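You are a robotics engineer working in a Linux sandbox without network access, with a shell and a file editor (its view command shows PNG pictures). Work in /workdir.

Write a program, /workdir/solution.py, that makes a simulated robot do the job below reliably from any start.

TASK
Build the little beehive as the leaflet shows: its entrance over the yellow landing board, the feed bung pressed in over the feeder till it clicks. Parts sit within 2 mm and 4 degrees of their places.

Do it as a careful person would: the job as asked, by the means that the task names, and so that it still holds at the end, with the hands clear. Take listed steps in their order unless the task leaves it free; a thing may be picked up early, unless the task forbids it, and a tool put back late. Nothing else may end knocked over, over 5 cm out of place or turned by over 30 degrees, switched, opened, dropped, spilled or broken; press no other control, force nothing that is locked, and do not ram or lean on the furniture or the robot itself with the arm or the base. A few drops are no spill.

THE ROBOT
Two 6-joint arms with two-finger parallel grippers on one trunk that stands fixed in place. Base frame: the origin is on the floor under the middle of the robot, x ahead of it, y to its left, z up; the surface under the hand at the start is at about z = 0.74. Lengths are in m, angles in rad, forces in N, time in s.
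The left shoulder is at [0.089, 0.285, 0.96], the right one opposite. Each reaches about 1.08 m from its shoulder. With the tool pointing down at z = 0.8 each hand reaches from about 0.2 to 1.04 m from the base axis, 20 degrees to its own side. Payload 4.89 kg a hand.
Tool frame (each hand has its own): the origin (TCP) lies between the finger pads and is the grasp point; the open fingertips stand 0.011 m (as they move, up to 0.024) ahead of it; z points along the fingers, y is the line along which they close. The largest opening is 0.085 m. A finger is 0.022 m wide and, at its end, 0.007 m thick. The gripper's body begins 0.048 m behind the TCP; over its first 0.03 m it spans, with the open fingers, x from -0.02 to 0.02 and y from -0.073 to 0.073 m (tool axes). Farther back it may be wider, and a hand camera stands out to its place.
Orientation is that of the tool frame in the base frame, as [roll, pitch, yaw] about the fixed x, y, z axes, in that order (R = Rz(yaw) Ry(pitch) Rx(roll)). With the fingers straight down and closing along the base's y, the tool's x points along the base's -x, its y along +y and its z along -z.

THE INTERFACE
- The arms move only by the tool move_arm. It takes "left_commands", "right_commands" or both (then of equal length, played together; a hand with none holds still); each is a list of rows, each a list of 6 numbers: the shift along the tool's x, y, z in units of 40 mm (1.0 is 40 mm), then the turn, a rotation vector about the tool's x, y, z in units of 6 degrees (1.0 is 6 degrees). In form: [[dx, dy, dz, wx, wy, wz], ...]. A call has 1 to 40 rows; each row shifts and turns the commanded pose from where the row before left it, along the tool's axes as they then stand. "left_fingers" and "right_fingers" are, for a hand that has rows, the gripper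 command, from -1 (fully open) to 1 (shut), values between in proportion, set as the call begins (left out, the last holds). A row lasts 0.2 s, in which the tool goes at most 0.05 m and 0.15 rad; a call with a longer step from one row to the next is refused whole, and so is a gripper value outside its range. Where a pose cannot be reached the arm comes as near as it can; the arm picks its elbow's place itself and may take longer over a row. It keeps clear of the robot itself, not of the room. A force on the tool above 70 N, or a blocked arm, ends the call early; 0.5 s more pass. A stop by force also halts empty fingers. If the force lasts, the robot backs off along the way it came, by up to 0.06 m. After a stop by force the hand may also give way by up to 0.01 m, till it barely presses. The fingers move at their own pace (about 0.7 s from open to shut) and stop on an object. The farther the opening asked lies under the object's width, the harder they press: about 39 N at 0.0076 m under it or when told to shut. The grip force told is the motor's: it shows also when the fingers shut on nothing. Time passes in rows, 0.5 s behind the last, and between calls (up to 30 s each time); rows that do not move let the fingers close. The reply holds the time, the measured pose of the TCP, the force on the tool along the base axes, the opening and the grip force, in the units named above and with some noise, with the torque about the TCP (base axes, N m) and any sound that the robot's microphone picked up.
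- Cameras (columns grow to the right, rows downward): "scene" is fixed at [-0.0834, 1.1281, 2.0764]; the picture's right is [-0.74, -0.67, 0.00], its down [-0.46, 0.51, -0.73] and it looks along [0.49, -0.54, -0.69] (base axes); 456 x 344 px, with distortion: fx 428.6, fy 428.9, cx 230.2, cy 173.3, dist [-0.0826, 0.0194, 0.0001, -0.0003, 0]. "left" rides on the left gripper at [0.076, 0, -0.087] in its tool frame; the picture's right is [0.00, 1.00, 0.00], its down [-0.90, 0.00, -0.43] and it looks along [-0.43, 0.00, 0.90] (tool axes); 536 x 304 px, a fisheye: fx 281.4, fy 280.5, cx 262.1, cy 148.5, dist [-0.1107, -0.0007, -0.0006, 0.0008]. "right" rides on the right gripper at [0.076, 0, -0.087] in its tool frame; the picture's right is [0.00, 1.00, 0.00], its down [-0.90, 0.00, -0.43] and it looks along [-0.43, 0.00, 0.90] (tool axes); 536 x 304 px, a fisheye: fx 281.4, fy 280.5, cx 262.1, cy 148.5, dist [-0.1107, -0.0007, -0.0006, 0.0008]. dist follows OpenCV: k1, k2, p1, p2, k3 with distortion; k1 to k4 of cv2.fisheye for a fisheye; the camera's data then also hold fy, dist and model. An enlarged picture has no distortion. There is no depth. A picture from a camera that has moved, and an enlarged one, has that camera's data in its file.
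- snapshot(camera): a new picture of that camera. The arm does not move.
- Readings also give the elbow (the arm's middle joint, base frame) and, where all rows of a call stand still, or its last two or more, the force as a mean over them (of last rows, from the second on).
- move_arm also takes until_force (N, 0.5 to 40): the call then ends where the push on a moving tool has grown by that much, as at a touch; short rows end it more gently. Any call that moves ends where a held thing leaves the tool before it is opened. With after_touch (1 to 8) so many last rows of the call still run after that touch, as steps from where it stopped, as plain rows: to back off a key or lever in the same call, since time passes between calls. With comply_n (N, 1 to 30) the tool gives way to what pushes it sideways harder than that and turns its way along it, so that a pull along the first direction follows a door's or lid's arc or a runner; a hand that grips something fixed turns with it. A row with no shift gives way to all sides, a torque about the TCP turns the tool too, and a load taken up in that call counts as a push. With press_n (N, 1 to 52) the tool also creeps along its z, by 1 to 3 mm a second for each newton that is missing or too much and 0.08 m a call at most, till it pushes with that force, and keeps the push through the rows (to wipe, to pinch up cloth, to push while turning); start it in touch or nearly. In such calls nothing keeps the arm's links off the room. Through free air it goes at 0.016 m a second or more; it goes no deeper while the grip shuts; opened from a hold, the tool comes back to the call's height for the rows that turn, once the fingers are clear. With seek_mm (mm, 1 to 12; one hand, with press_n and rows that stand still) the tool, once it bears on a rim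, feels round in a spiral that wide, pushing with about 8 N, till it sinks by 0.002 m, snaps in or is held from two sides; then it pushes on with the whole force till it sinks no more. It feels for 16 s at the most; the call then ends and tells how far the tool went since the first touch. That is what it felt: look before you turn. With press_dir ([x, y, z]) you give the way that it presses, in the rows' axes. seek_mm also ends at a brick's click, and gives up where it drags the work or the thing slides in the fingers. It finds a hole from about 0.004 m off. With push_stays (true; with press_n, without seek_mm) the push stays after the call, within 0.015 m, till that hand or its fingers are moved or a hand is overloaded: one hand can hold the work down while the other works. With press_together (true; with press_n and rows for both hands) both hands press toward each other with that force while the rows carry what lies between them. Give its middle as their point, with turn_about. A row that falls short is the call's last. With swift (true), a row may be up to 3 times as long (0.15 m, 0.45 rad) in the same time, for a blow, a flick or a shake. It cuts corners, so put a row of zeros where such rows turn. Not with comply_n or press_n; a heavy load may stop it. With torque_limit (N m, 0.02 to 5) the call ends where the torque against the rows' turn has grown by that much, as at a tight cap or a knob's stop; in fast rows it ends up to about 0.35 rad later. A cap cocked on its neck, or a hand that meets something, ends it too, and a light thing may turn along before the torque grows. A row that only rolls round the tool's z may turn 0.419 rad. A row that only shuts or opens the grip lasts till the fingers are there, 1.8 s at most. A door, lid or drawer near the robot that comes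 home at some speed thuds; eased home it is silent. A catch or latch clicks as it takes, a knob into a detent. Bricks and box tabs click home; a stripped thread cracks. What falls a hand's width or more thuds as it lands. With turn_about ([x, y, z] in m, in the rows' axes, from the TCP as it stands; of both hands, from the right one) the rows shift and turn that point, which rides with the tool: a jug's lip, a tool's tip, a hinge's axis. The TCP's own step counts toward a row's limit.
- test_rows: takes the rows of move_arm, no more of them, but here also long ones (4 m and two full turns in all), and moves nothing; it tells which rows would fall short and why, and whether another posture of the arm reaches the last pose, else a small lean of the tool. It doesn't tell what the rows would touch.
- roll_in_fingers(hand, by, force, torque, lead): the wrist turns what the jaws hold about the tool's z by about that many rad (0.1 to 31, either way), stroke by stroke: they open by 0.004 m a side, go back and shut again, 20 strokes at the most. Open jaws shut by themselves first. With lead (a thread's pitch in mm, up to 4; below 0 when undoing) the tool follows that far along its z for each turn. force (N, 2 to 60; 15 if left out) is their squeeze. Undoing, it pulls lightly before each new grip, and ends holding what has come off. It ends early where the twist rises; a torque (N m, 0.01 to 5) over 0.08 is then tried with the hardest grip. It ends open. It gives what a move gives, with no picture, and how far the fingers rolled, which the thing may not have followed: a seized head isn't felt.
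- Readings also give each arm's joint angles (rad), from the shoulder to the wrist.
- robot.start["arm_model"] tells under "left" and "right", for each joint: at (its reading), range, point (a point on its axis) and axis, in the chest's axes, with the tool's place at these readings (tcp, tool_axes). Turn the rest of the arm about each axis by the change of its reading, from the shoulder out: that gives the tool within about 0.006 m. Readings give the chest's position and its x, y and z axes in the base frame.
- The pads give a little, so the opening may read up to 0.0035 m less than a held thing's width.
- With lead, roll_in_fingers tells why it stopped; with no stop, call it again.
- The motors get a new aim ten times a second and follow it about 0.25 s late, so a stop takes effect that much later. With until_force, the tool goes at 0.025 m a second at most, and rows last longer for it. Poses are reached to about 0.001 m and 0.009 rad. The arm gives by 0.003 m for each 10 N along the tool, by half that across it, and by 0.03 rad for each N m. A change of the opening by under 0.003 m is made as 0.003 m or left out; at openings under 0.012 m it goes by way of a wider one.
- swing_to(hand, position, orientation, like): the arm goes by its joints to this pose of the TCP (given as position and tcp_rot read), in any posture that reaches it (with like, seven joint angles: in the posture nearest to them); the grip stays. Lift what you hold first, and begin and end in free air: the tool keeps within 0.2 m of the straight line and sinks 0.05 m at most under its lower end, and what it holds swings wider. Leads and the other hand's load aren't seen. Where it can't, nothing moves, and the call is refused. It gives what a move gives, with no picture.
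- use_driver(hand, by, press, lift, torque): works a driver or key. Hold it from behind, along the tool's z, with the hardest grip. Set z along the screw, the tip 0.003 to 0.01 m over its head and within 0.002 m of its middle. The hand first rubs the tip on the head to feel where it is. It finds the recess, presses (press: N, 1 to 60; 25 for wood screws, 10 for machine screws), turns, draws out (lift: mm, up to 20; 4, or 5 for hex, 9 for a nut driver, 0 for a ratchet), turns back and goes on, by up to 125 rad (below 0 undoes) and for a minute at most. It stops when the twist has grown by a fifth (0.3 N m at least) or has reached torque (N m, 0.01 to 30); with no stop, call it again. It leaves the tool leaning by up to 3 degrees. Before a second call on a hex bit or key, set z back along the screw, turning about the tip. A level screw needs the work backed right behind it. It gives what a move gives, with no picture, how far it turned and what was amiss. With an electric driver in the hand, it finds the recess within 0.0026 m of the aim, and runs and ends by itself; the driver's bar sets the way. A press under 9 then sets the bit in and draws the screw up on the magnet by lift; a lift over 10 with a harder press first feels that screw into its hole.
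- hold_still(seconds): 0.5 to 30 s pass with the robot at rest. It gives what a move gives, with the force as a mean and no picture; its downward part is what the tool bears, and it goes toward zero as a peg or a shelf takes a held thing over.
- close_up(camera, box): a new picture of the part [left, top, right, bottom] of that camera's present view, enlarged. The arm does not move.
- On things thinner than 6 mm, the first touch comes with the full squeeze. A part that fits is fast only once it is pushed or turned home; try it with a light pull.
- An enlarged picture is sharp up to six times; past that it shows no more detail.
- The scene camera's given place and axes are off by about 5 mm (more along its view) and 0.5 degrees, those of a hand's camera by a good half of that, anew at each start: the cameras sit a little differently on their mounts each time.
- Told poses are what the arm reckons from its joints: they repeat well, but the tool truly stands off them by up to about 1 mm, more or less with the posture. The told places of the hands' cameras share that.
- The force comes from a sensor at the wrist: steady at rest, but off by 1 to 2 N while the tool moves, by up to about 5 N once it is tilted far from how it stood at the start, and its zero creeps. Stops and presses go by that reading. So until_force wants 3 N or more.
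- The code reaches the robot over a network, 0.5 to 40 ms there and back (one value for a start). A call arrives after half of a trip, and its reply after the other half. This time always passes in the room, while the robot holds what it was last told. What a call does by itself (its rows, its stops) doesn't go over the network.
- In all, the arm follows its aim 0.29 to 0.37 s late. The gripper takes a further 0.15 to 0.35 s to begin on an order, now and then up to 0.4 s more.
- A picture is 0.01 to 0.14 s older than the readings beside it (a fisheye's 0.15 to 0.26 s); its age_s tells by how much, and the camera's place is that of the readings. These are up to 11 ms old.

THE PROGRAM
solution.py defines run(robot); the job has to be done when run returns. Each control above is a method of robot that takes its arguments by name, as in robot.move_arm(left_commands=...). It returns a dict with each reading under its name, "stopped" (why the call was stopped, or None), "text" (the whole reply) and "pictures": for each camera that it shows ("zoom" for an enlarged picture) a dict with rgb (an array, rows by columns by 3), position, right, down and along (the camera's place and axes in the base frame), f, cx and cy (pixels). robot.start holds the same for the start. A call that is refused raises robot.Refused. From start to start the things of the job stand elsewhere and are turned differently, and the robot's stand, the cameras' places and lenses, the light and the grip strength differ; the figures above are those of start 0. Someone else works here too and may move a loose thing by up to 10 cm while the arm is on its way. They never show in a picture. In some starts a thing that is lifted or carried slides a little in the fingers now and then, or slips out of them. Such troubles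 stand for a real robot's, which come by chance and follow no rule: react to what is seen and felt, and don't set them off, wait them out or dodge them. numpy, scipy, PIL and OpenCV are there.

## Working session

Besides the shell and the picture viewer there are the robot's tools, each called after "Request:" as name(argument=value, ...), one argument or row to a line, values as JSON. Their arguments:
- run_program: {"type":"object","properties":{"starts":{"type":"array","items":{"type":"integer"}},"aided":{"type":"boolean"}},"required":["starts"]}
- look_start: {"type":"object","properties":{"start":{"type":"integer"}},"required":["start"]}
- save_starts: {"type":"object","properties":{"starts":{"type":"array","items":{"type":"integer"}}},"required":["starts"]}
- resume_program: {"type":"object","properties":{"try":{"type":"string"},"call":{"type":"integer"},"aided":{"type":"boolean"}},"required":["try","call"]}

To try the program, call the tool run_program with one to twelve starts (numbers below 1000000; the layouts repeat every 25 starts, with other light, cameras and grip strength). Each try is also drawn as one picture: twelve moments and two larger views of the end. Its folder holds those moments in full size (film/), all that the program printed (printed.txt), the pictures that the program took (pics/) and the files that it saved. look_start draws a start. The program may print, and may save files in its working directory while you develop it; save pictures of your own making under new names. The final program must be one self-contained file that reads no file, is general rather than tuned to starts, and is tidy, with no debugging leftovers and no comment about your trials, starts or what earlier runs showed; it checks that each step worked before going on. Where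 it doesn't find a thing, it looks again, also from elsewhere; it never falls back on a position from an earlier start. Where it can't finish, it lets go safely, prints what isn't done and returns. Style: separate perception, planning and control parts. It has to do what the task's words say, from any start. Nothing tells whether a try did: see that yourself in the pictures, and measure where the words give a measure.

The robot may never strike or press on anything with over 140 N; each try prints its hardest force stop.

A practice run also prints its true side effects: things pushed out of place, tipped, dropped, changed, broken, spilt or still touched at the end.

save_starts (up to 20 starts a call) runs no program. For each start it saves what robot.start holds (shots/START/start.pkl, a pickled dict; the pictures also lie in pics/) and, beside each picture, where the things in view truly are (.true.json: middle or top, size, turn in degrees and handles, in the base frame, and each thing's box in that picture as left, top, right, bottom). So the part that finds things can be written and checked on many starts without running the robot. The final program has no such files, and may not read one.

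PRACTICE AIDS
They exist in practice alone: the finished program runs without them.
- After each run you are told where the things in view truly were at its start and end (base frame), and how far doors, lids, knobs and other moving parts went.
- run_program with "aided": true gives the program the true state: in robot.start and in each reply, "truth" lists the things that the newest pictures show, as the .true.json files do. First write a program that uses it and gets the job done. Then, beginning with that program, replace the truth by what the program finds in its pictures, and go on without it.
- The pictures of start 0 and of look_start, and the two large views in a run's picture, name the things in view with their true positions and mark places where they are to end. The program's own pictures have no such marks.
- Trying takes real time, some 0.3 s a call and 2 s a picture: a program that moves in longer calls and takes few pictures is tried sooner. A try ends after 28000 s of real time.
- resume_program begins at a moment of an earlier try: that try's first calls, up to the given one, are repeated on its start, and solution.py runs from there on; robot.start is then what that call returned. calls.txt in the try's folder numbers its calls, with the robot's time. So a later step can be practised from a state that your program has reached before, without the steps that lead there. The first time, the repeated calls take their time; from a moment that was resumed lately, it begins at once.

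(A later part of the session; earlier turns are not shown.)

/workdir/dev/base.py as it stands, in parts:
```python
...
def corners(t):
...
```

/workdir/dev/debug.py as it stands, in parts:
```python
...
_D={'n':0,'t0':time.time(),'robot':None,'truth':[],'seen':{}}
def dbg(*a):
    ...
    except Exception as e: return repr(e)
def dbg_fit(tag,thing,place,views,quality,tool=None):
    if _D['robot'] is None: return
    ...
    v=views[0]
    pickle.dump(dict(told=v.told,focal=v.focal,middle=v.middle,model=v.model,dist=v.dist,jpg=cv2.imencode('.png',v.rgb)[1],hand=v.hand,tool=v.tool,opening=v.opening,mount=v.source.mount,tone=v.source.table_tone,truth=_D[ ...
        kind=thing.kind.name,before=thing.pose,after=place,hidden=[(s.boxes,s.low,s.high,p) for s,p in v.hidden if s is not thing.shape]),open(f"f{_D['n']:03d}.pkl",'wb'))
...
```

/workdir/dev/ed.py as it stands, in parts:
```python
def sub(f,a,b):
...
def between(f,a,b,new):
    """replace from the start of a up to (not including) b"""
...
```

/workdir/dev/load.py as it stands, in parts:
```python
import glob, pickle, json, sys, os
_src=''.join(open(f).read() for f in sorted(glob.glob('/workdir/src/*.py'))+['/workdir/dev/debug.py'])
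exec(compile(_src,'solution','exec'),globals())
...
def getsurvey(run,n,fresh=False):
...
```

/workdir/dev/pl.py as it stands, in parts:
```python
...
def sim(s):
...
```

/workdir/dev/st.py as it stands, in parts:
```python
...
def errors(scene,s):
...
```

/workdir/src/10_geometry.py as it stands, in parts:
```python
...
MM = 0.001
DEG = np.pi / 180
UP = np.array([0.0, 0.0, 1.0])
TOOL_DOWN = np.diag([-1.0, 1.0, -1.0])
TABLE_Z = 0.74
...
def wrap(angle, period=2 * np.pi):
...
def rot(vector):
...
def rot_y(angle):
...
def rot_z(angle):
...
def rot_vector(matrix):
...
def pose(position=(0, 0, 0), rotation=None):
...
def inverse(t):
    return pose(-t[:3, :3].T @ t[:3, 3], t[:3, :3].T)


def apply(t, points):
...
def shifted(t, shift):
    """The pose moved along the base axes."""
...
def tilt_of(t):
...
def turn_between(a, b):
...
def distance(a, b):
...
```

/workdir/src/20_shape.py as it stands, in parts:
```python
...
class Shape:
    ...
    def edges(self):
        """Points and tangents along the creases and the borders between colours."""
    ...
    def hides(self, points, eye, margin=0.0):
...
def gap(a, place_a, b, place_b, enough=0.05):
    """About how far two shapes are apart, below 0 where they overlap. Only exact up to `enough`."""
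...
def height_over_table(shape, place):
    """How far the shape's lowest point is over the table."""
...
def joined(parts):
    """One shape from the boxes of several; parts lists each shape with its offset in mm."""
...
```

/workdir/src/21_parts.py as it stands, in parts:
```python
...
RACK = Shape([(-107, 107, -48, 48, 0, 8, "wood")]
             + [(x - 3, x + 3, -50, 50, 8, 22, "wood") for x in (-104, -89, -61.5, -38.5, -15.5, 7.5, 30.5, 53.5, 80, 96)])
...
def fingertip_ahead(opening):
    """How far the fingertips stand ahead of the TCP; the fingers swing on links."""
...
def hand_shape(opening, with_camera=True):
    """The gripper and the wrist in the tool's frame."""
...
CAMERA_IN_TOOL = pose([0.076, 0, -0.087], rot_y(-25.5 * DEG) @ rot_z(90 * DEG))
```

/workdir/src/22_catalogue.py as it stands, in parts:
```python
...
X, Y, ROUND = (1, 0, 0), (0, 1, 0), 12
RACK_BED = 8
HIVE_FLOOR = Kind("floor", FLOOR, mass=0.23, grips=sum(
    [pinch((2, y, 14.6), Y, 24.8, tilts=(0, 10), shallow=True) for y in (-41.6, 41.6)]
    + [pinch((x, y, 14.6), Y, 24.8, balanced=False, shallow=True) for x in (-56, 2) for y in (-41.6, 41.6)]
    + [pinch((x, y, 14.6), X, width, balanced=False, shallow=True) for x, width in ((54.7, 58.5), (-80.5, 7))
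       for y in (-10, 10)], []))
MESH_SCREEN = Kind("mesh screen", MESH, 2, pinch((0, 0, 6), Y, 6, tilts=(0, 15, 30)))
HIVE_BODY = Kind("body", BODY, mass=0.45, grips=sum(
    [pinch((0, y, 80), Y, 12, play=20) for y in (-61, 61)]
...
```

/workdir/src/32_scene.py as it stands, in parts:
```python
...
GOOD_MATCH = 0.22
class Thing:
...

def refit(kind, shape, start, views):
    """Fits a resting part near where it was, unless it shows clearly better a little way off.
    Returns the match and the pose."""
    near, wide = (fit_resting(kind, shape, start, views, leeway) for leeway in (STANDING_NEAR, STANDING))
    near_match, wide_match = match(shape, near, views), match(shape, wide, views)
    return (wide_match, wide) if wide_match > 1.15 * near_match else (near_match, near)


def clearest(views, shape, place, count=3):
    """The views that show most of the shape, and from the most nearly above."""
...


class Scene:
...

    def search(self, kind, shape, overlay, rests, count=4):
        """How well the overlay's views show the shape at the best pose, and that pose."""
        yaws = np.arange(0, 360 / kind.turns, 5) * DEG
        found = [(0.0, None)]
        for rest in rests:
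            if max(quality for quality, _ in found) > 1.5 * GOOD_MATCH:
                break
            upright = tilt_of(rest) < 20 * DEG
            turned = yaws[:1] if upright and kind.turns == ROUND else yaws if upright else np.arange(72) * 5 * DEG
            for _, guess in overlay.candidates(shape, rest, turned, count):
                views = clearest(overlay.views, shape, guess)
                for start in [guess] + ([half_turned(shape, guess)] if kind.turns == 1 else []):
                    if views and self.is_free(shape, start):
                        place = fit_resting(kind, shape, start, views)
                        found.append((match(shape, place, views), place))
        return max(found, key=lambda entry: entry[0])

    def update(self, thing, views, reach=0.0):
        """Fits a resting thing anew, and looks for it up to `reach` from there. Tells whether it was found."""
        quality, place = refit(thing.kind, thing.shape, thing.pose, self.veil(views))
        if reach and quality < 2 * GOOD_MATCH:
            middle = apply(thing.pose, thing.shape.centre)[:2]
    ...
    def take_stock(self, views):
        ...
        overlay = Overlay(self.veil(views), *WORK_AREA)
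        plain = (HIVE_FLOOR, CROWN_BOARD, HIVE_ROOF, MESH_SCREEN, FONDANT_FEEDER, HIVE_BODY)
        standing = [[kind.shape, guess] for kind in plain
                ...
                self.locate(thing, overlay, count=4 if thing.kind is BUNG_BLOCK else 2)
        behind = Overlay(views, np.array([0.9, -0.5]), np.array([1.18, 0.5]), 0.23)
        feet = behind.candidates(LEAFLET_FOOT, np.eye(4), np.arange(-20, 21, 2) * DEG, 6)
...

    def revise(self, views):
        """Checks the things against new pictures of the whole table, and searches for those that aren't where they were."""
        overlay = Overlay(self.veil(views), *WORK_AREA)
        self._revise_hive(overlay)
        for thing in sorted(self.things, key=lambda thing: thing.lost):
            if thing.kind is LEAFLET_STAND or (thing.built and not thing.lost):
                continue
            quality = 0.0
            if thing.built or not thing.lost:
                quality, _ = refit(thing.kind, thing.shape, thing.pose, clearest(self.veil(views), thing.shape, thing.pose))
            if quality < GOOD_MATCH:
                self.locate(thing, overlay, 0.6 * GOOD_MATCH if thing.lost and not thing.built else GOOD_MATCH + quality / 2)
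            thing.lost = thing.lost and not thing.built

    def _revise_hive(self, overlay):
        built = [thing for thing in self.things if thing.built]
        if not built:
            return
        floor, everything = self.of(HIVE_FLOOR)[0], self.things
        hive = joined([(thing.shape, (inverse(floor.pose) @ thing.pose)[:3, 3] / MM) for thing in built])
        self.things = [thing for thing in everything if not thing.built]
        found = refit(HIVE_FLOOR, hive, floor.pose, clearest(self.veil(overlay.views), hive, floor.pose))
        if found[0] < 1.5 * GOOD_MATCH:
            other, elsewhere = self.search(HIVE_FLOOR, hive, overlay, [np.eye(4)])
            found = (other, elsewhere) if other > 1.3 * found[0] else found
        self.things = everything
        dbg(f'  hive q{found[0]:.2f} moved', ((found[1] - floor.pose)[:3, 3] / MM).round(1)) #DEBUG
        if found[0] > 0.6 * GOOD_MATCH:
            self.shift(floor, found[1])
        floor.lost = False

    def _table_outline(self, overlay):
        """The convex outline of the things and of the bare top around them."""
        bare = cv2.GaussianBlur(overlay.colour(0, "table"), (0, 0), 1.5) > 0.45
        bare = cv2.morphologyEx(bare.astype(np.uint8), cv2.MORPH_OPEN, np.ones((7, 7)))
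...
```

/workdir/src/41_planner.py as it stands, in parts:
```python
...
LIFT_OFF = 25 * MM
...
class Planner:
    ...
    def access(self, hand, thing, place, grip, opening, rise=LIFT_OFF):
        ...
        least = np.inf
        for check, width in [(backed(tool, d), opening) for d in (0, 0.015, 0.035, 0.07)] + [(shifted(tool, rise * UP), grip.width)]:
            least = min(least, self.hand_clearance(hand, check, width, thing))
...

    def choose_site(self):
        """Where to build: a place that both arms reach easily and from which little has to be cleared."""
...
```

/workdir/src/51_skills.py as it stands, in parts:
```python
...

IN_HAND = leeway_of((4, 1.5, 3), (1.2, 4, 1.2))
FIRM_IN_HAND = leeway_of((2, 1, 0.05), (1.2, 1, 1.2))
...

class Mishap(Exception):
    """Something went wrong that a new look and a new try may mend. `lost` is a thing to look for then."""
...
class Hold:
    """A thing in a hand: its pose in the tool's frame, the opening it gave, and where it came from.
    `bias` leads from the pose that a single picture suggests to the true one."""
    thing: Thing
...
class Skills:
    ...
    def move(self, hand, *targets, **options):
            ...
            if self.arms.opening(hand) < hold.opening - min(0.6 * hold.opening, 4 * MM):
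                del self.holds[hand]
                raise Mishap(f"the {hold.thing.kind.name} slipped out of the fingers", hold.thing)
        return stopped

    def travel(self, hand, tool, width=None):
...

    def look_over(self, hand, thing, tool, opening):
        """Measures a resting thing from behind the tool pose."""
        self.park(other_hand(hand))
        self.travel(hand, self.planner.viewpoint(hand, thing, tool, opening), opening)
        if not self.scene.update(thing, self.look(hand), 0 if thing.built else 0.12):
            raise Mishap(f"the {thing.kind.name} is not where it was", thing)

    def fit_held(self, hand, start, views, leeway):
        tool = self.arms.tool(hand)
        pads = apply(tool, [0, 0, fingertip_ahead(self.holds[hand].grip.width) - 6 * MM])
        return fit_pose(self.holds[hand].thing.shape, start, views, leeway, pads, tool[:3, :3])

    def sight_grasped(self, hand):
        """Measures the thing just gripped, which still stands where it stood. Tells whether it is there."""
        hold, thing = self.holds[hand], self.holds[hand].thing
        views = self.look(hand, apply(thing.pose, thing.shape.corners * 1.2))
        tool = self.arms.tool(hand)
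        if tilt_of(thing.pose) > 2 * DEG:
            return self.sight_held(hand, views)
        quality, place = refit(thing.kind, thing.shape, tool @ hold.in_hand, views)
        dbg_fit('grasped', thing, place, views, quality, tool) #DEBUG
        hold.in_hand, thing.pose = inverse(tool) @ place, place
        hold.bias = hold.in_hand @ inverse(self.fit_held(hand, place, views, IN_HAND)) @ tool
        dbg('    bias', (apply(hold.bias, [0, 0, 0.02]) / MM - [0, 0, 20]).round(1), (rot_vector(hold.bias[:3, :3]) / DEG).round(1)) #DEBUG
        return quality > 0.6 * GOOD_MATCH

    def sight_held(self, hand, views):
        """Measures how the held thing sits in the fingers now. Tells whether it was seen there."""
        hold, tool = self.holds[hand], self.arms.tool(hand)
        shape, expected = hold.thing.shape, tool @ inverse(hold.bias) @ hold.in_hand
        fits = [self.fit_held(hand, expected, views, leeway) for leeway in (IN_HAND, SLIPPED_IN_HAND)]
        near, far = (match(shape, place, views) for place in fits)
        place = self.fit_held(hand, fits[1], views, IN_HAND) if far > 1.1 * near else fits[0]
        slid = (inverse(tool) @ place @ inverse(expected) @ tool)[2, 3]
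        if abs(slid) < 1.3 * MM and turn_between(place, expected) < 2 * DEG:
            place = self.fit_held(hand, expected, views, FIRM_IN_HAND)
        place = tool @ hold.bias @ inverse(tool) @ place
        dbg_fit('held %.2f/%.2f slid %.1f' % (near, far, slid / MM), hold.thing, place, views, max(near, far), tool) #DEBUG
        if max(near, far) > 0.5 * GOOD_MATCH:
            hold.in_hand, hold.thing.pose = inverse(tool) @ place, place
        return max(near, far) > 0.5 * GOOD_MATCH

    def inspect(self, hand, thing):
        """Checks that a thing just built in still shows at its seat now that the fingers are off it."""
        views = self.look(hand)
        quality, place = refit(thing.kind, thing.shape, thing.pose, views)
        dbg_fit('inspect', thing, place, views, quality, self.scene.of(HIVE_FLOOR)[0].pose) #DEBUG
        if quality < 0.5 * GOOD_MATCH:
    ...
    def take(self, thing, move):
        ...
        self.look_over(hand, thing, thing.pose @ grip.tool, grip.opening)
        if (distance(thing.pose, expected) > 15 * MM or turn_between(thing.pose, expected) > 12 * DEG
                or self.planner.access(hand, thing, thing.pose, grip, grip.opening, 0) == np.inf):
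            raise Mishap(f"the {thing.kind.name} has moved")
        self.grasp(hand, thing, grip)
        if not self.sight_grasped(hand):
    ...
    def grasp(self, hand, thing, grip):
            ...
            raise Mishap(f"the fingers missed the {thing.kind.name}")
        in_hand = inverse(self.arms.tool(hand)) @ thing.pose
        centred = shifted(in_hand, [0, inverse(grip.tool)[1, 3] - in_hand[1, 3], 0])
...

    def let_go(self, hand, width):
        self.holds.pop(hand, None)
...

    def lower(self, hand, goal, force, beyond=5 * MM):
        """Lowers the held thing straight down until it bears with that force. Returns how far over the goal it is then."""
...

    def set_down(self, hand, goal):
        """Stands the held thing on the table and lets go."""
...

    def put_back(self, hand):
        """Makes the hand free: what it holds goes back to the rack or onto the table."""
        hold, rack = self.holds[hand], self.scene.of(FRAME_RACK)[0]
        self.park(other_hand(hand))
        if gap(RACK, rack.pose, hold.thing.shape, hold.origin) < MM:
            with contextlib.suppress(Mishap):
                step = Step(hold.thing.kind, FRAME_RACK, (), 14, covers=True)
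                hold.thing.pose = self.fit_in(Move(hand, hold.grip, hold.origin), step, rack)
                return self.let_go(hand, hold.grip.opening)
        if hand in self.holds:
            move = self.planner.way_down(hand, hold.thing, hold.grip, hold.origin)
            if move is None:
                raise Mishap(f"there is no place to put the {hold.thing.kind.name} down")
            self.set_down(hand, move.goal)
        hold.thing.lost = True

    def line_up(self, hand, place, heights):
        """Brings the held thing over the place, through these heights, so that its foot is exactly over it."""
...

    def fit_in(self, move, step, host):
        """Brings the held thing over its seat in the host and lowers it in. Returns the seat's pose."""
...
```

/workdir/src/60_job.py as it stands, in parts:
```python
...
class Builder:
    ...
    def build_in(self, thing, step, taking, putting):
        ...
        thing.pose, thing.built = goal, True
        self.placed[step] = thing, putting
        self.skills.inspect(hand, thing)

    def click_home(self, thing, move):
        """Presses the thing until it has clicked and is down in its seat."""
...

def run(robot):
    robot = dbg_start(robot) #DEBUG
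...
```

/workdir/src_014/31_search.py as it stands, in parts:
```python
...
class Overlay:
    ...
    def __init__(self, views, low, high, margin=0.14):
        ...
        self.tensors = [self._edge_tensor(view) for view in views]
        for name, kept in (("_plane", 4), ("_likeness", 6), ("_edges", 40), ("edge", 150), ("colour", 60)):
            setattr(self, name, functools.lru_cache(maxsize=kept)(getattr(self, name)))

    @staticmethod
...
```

```bash
cd /workdir/dev; python3 - <<'E'
from ed import *
sub('10_geometry.py','''    return pose(-t[:3, :3].T @ t[:3, 3], t[:3, :3].T)''','''    return np.linalg.inv(t)''')
# bounded caches
sub('31_search.py','''        for name, kept in (("_plane", 4), ("_likeness", 6), ("_edges", 40), ("edge", 150), ("colour", 60)):
            setattr(self, name, functools.lru_cache(maxsize=kept)(getattr(self, name)))
''','')
for n,k in (('_plane',3),('_likeness',5),('_edges',30),('edge',120),('colour',50)):
    sub('31_search.py',f'    def {n}(self,',f'    @functools.lru_cache(maxsize={k})\n    def {n}(self,')
between('32_scene.py','        plain = (HIVE_FLOOR','        behind = Overlay','''        standing = []
        for kind in (HIVE_BODY, HIVE_ROOF, CROWN_BOARD, HIVE_FLOOR, MESH_SCREEN, FONDANT_FEEDER, FRAME_RACK):
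            shape = FULL_RACK if kind is FRAME_RACK else kind.shape
            guesses = overlay.candidates(shape, kind.rests[0], np.arange(0, 360 / kind.turns, 5) * DEG, 6)
            standing += [[shape, guess] for _, guess in guesses if all(gap(shape, guess, *other) > -0.01 for other in standing)][:1]
        calibrate(standing, views)

        overlay = Overlay(views, *WORK_AREA)
        self.things = [Thing(kind) for kind in (HIVE_BODY, HIVE_ROOF, CROWN_BOARD, HIVE_FLOOR)]
        for thing in self.things:
            self.locate(thing, overlay, count=2)
        self.veil(views)
        quality, rack = self.search(FRAME_RACK, FULL_RACK, overlay, FRAME_RACK.rests)
        if quality < 0.6 * GOOD_MATCH:
            self.things = []
            return False
        self.things += [Thing(FRAME_RACK, rack)] + [Thing(kind, rack @ pose([x * MM, 0, RACK_BED * MM])) for kind, x in RACK_SLOTS]
        for kind in (FONDANT_FEEDER, MESH_SCREEN, FEED_BUNG, CELL_PLUG, ENTRANCE_SLIDE, BUNG_BLOCK):
            self.things.append(Thing(kind))
            self.locate(self.things[-1], overlay, count=3)
''')
between('32_scene.py','    def search(self','    def update(self','''    def search(self, kind, shape, overlay, rests, count=4):
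        """How well the overlay's views show the shape at the best pose, and that pose.
        For each way to rest, up to `count` likely places are tried."""
        yaws = np.arange(0, 360 / kind.turns, 5) * DEG
        best = (0.0, None)
        for rest in rests:
            upright = tilt_of(rest) < 20 * DEG
            turned = yaws[:1] if upright and kind.turns == ROUND else yaws if upright else np.arange(72) * 5 * DEG
            guesses = (guess for _, guess in overlay.candidates(shape, rest, turned, 4 * count) if self.is_free(shape, guess))
            for guess in itertools.islice(guesses, count):
                views = clearest(overlay.views, shape, guess)
                for start in [guess, half_turned(shape, guess)][:2 if kind.turns == 1 else 1] if views else []:
                    place = fit_resting(kind, shape, start, views)
                    best = max(best, (match(shape, place, views), place), key=lambda entry: entry[0])
                if best[0] > 1.5 * GOOD_MATCH:
                    return best
        return best

''')
between('32_scene.py','    def revise(self','    def _table_outline','''    def revise(self, views):
        """Checks the things against new pictures of the whole table, and searches for those that aren't where they were."""
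        overlay = Overlay(self.veil(views), *WORK_AREA)
        floor, rack = self.of(HIVE_FLOOR)[0], self.of(FRAME_RACK)[0]
        if floor.built:
            self._revise_group(floor, [thing for thing in self.things if thing.built], overlay)
        self._revise_group(rack, [thing for thing in self.known if stands_in(rack, thing.shape, thing.pose)], overlay)
        for thing in sorted(self.things, key=lambda thing: thing.lost):
            if thing.kind in (LEAFLET_STAND, FRAME_RACK) or (thing.built and not thing.lost):
                continue
            quality = 0.0
            if thing in self.known:
                quality, place = refit(thing.kind, thing.shape, thing.pose, clearest(self.veil(views), thing.shape, thing.pose))
                thing.pose = place if quality > GOOD_MATCH and not thing.built else thing.pose
            if quality < GOOD_MATCH:
                self.locate(thing, overlay, GOOD_MATCH + quality / 2 if thing in self.known else 0.6 * GOOD_MATCH)
            thing.lost = thing not in self.known

    def _revise_group(self, base, members, overlay):
        """Finds things anew that move together with their base."""
        whole = joined([(thing.shape, (inverse(base.pose) @ thing.pose)[:3, 3] / MM) for thing in members])
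        everything, self.things = self.things, [thing for thing in self.things if thing not in members]
        quality, place = refit(base.kind, whole, base.pose, clearest(self.veil(overlay.views), whole, base.pose))
        if quality < GOOD_MATCH:
            other, elsewhere = self.search(base.kind, whole, overlay, [np.eye(4)])
            quality, place = (other, elsewhere) if other > 1.3 * quality else (quality, place)
        self.things, base.lost = everything, False
        dbg(f'  group {base.kind.name} q{quality:.2f} moved', ((place - base.pose)[:3, 3] / MM).round(1)) #DEBUG
        if quality > 0.8 * GOOD_MATCH:
            change = place @ inverse(base.pose)
            for thing in members:
                thing.pose = change @ thing.pose

''')
sub('32_scene.py','''def clearest(''','''def stands_in(rack, shape, place):
    return tilt_of(place) < 10 * DEG and gap(RACK, rack.pose, shape, place) < MM and height_over_table(shape, place) < 0.012


def clearest(''')
sub('32_scene.py','''def refit(kind, shape, start, views):
    """Fits a resting part near where it was, unless it shows clearly better a little way off.
    Returns the match and the pose."""
    near, wide = (fit_resting(kind, shape, start, views, leeway) for leeway in (STANDING_NEAR, STANDING))
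    near_match, wide_match = match(shape, near, views), match(shape, wide, views)
    return (wide_match, wide) if wide_match > 1.15 * near_match else (near_match, near)
''','''def plainest(shape, places, views):
    """The match and the pose of the first of the places, unless a later one shows clearly better."""
    best = (-np.inf, None)
    for place in places:
        quality = match(shape, place, views)
        if quality > 1.07 * best[0] + 0.025:
            best = (quality, place)
    return best


def refit(kind, shape, start, views):
    """Fits a resting part near where it was or else a little way off. Returns the match and the pose."""
    return plainest(shape, [fit_resting(kind, shape, start, views, leeway) for leeway in (STANDING_NEAR, STANDING)], views)
''')
sub('32_scene.py','''        quality, place = refit(thing.kind, thing.shape, thing.pose, self.veil(views))
        if reach and quality < 2 * GOOD_MATCH:''','''        quality, place = refit(thing.kind, thing.shape, thing.pose, self.veil(views))
        if reach and quality < 1.5 * GOOD_MATCH:''')

sub('41_planner.py','''        for check, width in [(backed(tool, d), opening) for d in (0, 0.015, 0.035, 0.07)] + [(shifted(tool, rise * UP), grip.width)]:''',
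'''        checks = [(backed(tool, d), opening) for d in (0, 0.015, 0.035, 0.07)]
        for check, width in checks + [(tool, grip.width), (shifted(tool, rise * UP), grip.width)]:''')
sub('41_planner.py','''    def choose_site(self):''','''    def side_view(self, hand, thing, viewpoint, opening):
        """A pose beside the viewpoint from which little of the thing is hidden; None if there is none."""
        points, options = apply(thing.pose, thing.shape.edges[0][::5]), []
        for aside, back in itertools.product((0.09, -0.09), (0.0, 0.04)):
            tool = viewpoint @ pose([0, aside, -back])
            if strain(hand, tool) < np.inf and self.hand_clearance(hand, tool, opening) > 20 * MM:
                eye = (tool @ CAMERA_IN_TOOL)[:3, 3]
                hidden = [other.shape.hides(*(apply(inverse(other.pose), p) for p in (points, eye)))
                          for other in self.scene.known if other is not thing]
                options.append((np.any(hidden, axis=0).mean() + back + 0.05 * strain(hand, tool), tool))
        return min(options, key=lambda option: option[0])[1] if options else None

    def press_pose(self, hand, point):
        """The easiest pose in which shut fingers touch the point from above; None if there is none."""
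        options = []
        for tilt, yaw in itertools.product((0, 15 * DEG), np.arange(0, 360, 30) * DEG):
            tool = pose(point, rot(tilt * np.cross(inward(hand, point), -UP)) @ rot_z(yaw) @ TOOL_DOWN)
            tool = backed(tool, fingertip_ahead(0))
            tool[2, 3] += point[2] - TABLE_Z - height_over_table(hand_shape(0), tool)
            options.append((max(strain(hand, shifted(tool, rise * UP)) for rise in (0, 0.04)) + 10 * tilt + 0.1 * abs(wrap(yaw)), tool))
        cost, tool = min(options, key=lambda option: option[0])
        return tool if cost < np.inf else None

    def choose_site(self):''')

between('51_skills.py','IN_HAND = ','class Mishap','''AS_GRIPPED = leeway_of((2, 0.7, 0.1), (0.05, 0.05, 0.3))
GRIPPED_ASIDE = leeway_of((9, 2, 0.1), (0.05, 0.05, 2))
FIRM_IN_HAND = leeway_of((0.5, 0.5, 0.05), (0.8, 0.3, 0.3))
LOOSE_IN_HAND = leeway_of((4, 1, 4), (1.0, 4, 0.5))
SLID_IN_HAND = leeway_of((14, 1.5, 12), (1.5, 18, 1))
HOVER = 10 * MM
SEARCH_OFFSETS = MM * np.array([(0, 0), (0, 0), (1.3, 0), (-1.3, 0), (0, 1.3), (0, -1.3),
                                (1.6, 1.6), (-1.6, -1.6), (1.6, -1.6), (-1.6, 1.6)])


''')
sub('51_skills.py','''    `bias` leads from the pose that a single picture suggests to the true one."""''','''    `bias` leads from the pose that a single picture suggests, with no help from the table, to the true one."""''')
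sub('51_skills.py','''                del self.holds[hand]
''','''                del self.holds[hand]
                self.arms.move(hand, shifted(self.arms.tool(hand), 0.03 * UP), step=0.01)
                self.arms.set_fingers(hand, hold.grip.opening)
''')
between('51_skills.py','    def look_over(','    def inspect(','''    def look_over(self, hand, thing, tool, opening):
        """Measures a resting thing from one side and from behind the tool pose."""
        self.park(other_hand(hand))
        behind, views = self.planner.viewpoint(hand, thing, tool, opening), []
        for station in (self.planner.side_view(hand, thing, behind, opening), behind):
            if station is not None:
                self.travel(hand, station, opening)
                views = self.look(hand) + views
        if not self.scene.update(thing, views, 0 if thing.built else 0.12):
            raise Mishap(f"the {thing.kind.name} is not where it was", thing)

    def fit_held(self, hand, start, views, leeway):
        tool = self.arms.tool(hand)
        pads = apply(tool, [0, 0, fingertip_ahead(self.holds[hand].grip.width) - 6 * MM])
        return fit_pose(self.holds[hand].thing.shape, start, views, leeway, pads, tool[:3, :3])

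    def sight_grasped(self, hand):
        """Measures the thing just gripped, which still stands where it stood. Tells whether it is there."""
        hold, thing = self.holds[hand], self.holds[hand].thing
        views = self.look(hand, apply(thing.pose, thing.shape.corners * 1.2))
        tool = self.arms.tool(hand)
        if tilt_of(thing.pose) > 3 * DEG:
            return self.sight_held(hand, views)
        level = rot_z(np.arctan2(-tool[0, 1], tool[1, 1]))
        fits = [fit_pose(thing.shape, tool @ hold.in_hand, views, leeway, tool[:3, 3], level) for leeway in (AS_GRIPPED, GRIPPED_ASIDE)]
        quality, place = plainest(thing.shape, fits, views)
        dbg_fit('grasped', thing, place, views, quality, tool, hold) #DEBUG
        hold.in_hand, thing.pose = inverse(tool) @ place, place
        hold.bias = hold.in_hand @ inverse(self.fit_held(hand, place, views, LOOSE_IN_HAND)) @ tool
        return quality > 0.6 * GOOD_MATCH

    def sight_held(self, hand, views):
        """Measures how the held thing sits in the fingers now. Tells whether it was seen there."""
        hold, tool = self.holds[hand], self.arms.tool(hand)
        shape, expected = hold.thing.shape, tool @ inverse(hold.bias) @ hold.in_hand
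        fits = [self.fit_held(hand, expected, views, leeway) for leeway in (FIRM_IN_HAND, LOOSE_IN_HAND, SLID_IN_HAND)]
        fits[2] = self.fit_held(hand, fits[2], views, LOOSE_IN_HAND)
        quality, place = plainest(shape, fits, views)
        place = tool @ hold.bias @ inverse(tool) @ place
        dbg_fit('held ' + '/'.join('%.2f' % match(shape, f, views) for f in fits), hold.thing, place, views, quality, tool, hold) #DEBUG
        if quality > 0.5 * GOOD_MATCH:
            hold.in_hand, hold.thing.pose = inverse(tool) @ place, place
        return quality > 0.5 * GOOD_MATCH

''')
sub('51_skills.py','''        quality, place = refit(thing.kind, thing.shape, thing.pose, views)
        dbg_fit('inspect\'''','''        place = fit_resting(thing.kind, thing.shape, thing.pose, views, STANDING_NEAR)
        quality = match(thing.shape, place, views)
        dbg_fit('inspect\'''')
sub('51_skills.py','''        if (distance(thing.pose, expected) > 15 * MM or turn_between(thing.pose, expected) > 12 * DEG
                or self.planner.access(hand, thing, thing.pose, grip, grip.opening, 0) == np.inf):
            raise Mishap(f"the {thing.kind.name} has moved")
''','''        if distance(thing.pose, expected) > 15 * MM or turn_between(thing.pose, expected) > 12 * DEG:
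            raise Mishap(f"the {thing.kind.name} has moved")
        if self.planner.access(hand, thing, thing.pose, grip, grip.opening, 0) == np.inf:
            raise Mishap(f"the {thing.kind.name} needs another grip")
''')
between('51_skills.py','        in_hand = inverse(self.arms.tool(hand)) @ thing.pose','    def let_go','''        slack = inverse(self.arms.tool(hand)) @ tool
        left_free = pose(slack[:3, 3] * [1, 0, 1], rot_y(rot_vector(slack[:3, :3])[1]))
        self.holds[hand] = Hold(thing, grip, left_free @ inverse(grip.tool), opening, thing.pose)

''')
between('51_skills.py','    def lower(self','    def set_down','''    def lower(self, hand, goal, force, beyond=5 * MM, step=0.003):
        """Lowers the held thing straight down until it bears with that force or is `beyond` the goal.
        Returns how far over the goal it is then, and whether it bears."""
        thing = self.holds[hand].thing

        def over():
            return (apply(thing.pose, thing.shape.centre) - apply(goal, thing.shape.centre))[2]

        target = shifted(self.arms.aim[hand], -(over() + beyond) * UP)
        stopped = self.move(hand, target, step=step, until_force=force + 10 * thing.kind.mass)
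        return over(), bool(stopped)

''')
between('51_skills.py','    def put_back(self','    def line_up','''    def put_back(self, hand):
        """Makes the hand free: what it holds goes back into the rack or onto the table."""
        hold = self.holds[hand]
        self.park(other_hand(hand))
        if stands_in(self.scene.of(FRAME_RACK)[0], hold.thing.shape, hold.origin):
            self.travel(hand, self.tool_for(hand, shifted(hold.origin, 0.03 * UP)))
            for aside in np.array([0, 1.3, -1.3, 2.6, -2.6]) * MM:
                self.line_up(hand, hold.origin @ pose([aside, 0, 0]), (0.028, 0.025))
                if self.lower(hand, hold.origin, 3, step=0.0015)[0] < 9 * MM:
                    hold.thing.pose = hold.origin
                    return self.let_go(hand, hold.grip.opening)
        move = self.planner.way_down(hand, hold.thing, hold.grip, hold.origin)
        if move is None:
            raise Mishap(f"there is no place to put the {hold.thing.kind.name} down")
        self.set_down(hand, move.goal)

''')
between('51_skills.py','    def fit_in(self',None,'''    def sink(self, hand, goal, depth, bears):
        """Feels the held thing into the opening below it and on down to the goal, where it `bears` or not.
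        Returns how far over the goal it stays."""
        if depth > 0.01:
            over, touched = self.lower(hand, goal, 3, 3 * MM - depth, step=0.001)
            if touched:
                return over
        for force in (5, 11):
            over, _ = self.lower(hand, goal, force, 5 * MM * bears, step=0.003 if depth > 0.02 else 0.002)
            if not 2 * MM < over < depth - 4 * MM:
                break
        return over

    def fit_in(self, move, step, host):
        """Brings the held thing over its seat in the host and lowers it in. Returns the seat's pose."""
        hand, depth = move.hand, step.depth * MM
        seat = inverse(host.pose) @ move.goal
        hover = (depth + HOVER) * UP + host.pose[:3, :3] @ np.multiply(step.stand_off, MM)
        seated = depth / 2 if step.clicks else np.clip(depth / 10, 2 * MM, 4 * MM)
        self.travel(hand, self.tool_for(hand, shifted(move.goal, hover + 8 * MM * UP)))
        for offset in SEARCH_OFFSETS:
            self.move(hand, self.tool_for(hand, shifted(host.pose @ seat, hover)), step=0.01)
            self.sight_over_seat(hand, step, host, host.pose @ seat)
            goal = host.pose @ seat
            self.line_up(hand, shifted(goal, host.pose[:3, :2] @ offset), depth + np.array([7, 4.5, 2.5]) * MM)
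            over = self.sink(hand, shifted(goal, move.drop * UP), depth - move.drop, not move.drop)
            dbg(f'  lowered: over {over / MM:.1f} of {step.depth}, off {((inverse(goal) @ self.holds[hand].thing.pose)[:2, 3] / MM).round(1)} F {self.arms.force(hand)}') #DEBUG
            if -3.5 * MM < over < seated:
                return goal
            self.move(hand, shifted(self.arms.aim[hand], (depth - over - move.drop + 5 * MM) * UP), step=0.005)
            if over < 0:
                raise Mishap(f"the {step.kind.name} meets nothing at its seat", host)
        raise Mishap(f"the {step.kind.name} doesn't go in", host)

    def press_home(self, hand, thing, force):
        """Presses on the middle of the thing with shut fingers. Returns how far it stands proud of its seat then."""
        tool = self.planner.press_pose(hand, apply(thing.pose, [0, 0, thing.shape.corners[-1, 2]]))
        if tool is None:
            raise Mishap(f"the {thing.kind.name} is out of reach")
        self.park(other_hand(hand))
        self.travel(hand, shifted(tool, 0.04 * UP), 0)
        self.move(hand, shifted(tool, 0.014 * UP), step=0.01)
        self.move(hand, shifted(tool, -0.022 * UP), step=0.002, until_force=force)
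        proud = (self.arms.tool(hand) - tool)[2, 3]
        dbg(f'  pressed to {proud / MM:.1f}', self.arms.clicks) #DEBUG
        self.move(hand, shifted(tool, 0.04 * UP), step=0.02)
        return proud


''')
between('60_job.py','    def click_home','def run(','''    def click_home(self, thing, hand):
        """Presses the thing until it has clicked and is down in its seat."""
        for force in (34, 40):
            proud = self.skills.press_home(hand, thing, force)
            if self.arms.clicks > self.clicks_before and abs(proud) < 4 * MM:
                return True
        if abs(proud) > 1.5 * MM:
            raise Mishap(f"the {thing.kind.name} doesn't click home", thing)
        return True


''')
sub('60_job.py','self.placed[step] = thing, putting','self.placed[step] = thing, hand')
s=open('debug.py').read()
s=s.replace("def dbg_fit(tag,thing,place,views,quality,tool=None):","def dbg_fit(tag,thing,place,views,quality,tool=None,hold=None):").replace("truth=_D['truth'],","truth=_D['truth'],bias=hold and hold.bias,width=hold and hold.grip.width,in_hand=hold and hold.in_hand,tag=tag,more=[{k:getattr(w,k) for k in 'focal middle model dist rgb hand tool opening'.split()} for w in views[1:]],")
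open('debug.py','w').write(s)
E
cat > st2.py <<'E'
from load import *
from st import errors
import resource,time
for a in sys.argv[1:]:
    run,n=a.split(':'); vs,sc=getsurvey(run,int(n),True); t0=time.time()
    import builtins; globals()['dbg']=lambda *a:None
    import load; load.dbg=lambda *a:None
    ok=sc.take_stock(vs)
    print(a,ok,round(time.time()-t0),'s',round(resource.getrusage(0).ru_maxrss/1e3),'MB',[t.kind.name for t in sc.things if t.lost],*errors(type('S',(),{'things':sc.known}),int(run.split('start')[1])),sep=', ')
E
python3 st2.py 016_start27:1 016_start26:1 016_start28:1 016_start29:1
```

```text
016_start27:1, True, 27, s, 635, MB, [], body 0.7/0.4, roof 0.3/0.1, crown 0.5/0.0, floor 1.2/0.1, rack 0.3/0.5, divis 0.3/0.5, wax f 0.3/0.5, wax f 0.4/0.5, wax f 0.4/0.5, feede 0.3/0.7, mesh  0.7/0.6, feed  0.4/0.0, cell  0.9/0.0, entra 1.5/3.6, bung  1.0/0.3, leafl@[ 1.06 -0.27]
016_start26:1, True, 28, s, 834, MB, [], body 0.3/0.2, roof 0.8/0.3, crown 1.2/0.4, floor 1.0/0.3, rack 0.1/0.6, divis 0.3/0.6, wax f 0.5/0.6, wax f 0.3/0.6, wax f 0.1/0.6, feede 0.2/0.3, mesh  0.8/0.6, feed  1.8/0.0, cell  2.3/0.0, entra 3.3/2.3, bung  1.8/0.0, leafl@[ 1.07 -0.27]
016_start28:1, True, 28, s, 834, MB, [], body 1.1/0.5, roof 0.8/0.4, crown 0.8/0.1, floor 0.5/0.1, rack 0.4/0.6, divis 0.6/0.6, wax f 0.2/0.6, wax f 0.3/0.6, wax f 0.5/0.6, feede 0.5/0.3, mesh  1.0/0.1, feed  0.8/0.0, cell  0.6/0.0, entra 0.9/6.8, bung  0.7/0.5, leafl@[ 1.03 -0.26]
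016_start29:1, True, 25, s, 843, MB, [], body 0.3/0.1, roof 0.3/0.1, crown 0.2/0.2, floor 0.8/0.4, rack 0.5/0.3, divis 0.5/0.3, wax f 0.2/0.3, wax f 0.5/0.3, wax f 0.1/0.3, feede 0.3/0.1, mesh  0.5/0.6, feed  0.6/0.0, cell  1.0/0.0, entra 17.9/16.9, bung  0.6/0.4, leafl@[ 1.05 -0.16]Traceback (most recent call last):
  File "<stdin>", line 140, in <module>
  File "/workdir/dev/ed.py", line 7, in between
    s=open(f).read(); assert s.count(a)==1,(f,a,s.count(a)); i=s.index(a); j=s.index(b,i+1) if b else len(s)
                             ^^^^^^^^^^^^^
AssertionError: ('/workdir/src/51_skills.py', 'IN_HAND = ', 3)
```

```bash
cd /workdir/dev; cat > /tmp/t.py <<'E'
import sys; sys.path.insert(0,'/workdir/dev')
from pl import *
import pl
def do(P,th,m,tag,out,step=None):
    a=shifted(th.pose@m.grip.tool,LIFT_OFF*UP); b=shifted(m.goal@m.grip.tool,((step.depth*MM+0.018) if step else LIFT_OFF)*UP)
    r=P.route(m.hand,a,b,m.grip.width,th,inverse(m.grip.tool))
    if not r:
        print(th.kind.name,m.hand,a[:3,3].round(2),b[:3,3].round(2))
        for t in [a]+glide(m.hand,a,b,0.06,0.3):
            sp,sw,ro,h=arm_posture(m.hand,t); print(f'  span {sp:.2f} swing {sw:.2f} roll {ro:.2f} hz {h[:,2].min():.2f} strain {strain(m.hand,t):.1f} clear {P.hand_clearance(m.hand,t,m.grip.width,th):.3f} up {strain(m.hand,shifted(t,0.11*UP)):.1f}')
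    th.pose=m.goal
    if th.kind is ENTRANCE_SLIDE: raise StopIteration
pl.do=do
for s in (10,11,14):
    try: pl.sim(s)
    except StopIteration: pass
E
python3 /tmp/t.py
```

```text
mesh screen right [0.78 0.01 0.8 ] [ 0.7  -0.45  0.8 ]
  span 0.73 swing 1.57 roll 2.08 hz 1.04 strain 0.0 clear 0.037 up 0.0
  span 0.69 swing 1.57 roll 2.01 hz 1.04 strain 0.0 clear 0.001 up 0.0
  span 0.66 swing 1.57 roll 1.94 hz 1.04 strain 0.0 clear 0.019 up 0.0
  span 0.63 swing 1.57 roll 1.87 hz 1.04 strain 0.0 clear 0.001 up 0.0
  span 0.60 swing 1.57 roll 1.79 hz 1.04 strain 0.0 clear 0.012 up 0.0
  span 0.57 swing 1.57 roll 1.71 hz 1.04 strain 0.0 clear 0.012 up 0.0
  span 0.55 swing 1.57 roll 1.62 hz 1.04 strain 0.0 clear 0.007 up 0.0
  span 0.54 swing 1.57 roll 1.53 hz 1.04 strain 0.0 clear 0.031 up 0.0
  span 0.53 swing 1.57 roll 1.43 hz 1.04 strain 0.0 clear 0.004 up 0.0
entrance slide right [ 0.67 -0.04  0.99] [0.85 0.01 0.91]
  span 0.64 swing 0.81 roll 1.27 hz 1.18 strain 0.6 clear 0.068 up 0.6
  span 0.69 swing 0.96 roll 1.07 hz 1.19 strain 0.4 clear 0.050 up 0.4
  span 0.74 swing 1.12 roll 0.89 hz 1.19 strain 0.2 clear 0.065 up 0.4
  span 0.77 swing 1.27 roll 0.72 hz 1.18 strain 0.2 clear 0.048 up 1.6
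  span 0.79 swing 1.43 roll 0.54 hz 1.17 strain 0.7 clear 0.032 up inf
  span 0.81 swing 1.57 roll 0.35 hz 1.15 strain 1.5 clear 0.017 up inf
entrance slide right [ 0.66 -0.03  1.  ] [0.81 0.07 0.91]
  span 0.57 swing 0.93 roll 1.78 hz 1.18 strain 0.4 clear 0.077 up 0.4
  span 0.61 swing 0.92 roll 1.46 hz 1.18 strain 0.4 clear 0.063 up 0.4
  span 0.65 swing 0.95 roll 1.14 hz 1.18 strain 0.4 clear 0.051 up 0.4
  span 0.69 swing 1.00 roll 0.84 hz 1.19 strain 0.3 clear 0.070 up 0.3
  span 0.72 swing 1.06 roll 0.57 hz 1.19 strain 0.3 clear 0.062 up 0.3
  span 0.75 swing 1.14 roll 0.31 hz 1.19 strain 0.2 clear 0.056 up 0.8
  span 0.78 swing 1.22 roll 0.06 hz 1.19 strain 0.3 clear 0.053 up inf
  span 0.79 swing 1.30 roll -0.17 hz 1.19 strain 0.8 clear 0.045 up inf
  span 0.80 swing 1.39 roll -0.41 hz 1.18 strain 1.3 clear 0.038 up inf
  span 0.81 swing 1.46 roll -0.65 hz 1.17 strain 1.6 clear 0.031 up inf
  span 0.81 swing 1.52 roll -0.89 hz 1.16 strain 1.6 clear 0.024 up inf
  span 0.81 swing 1.57 roll -1.15 hz 1.15 strain 1.3 clear 0.017 up inf
```

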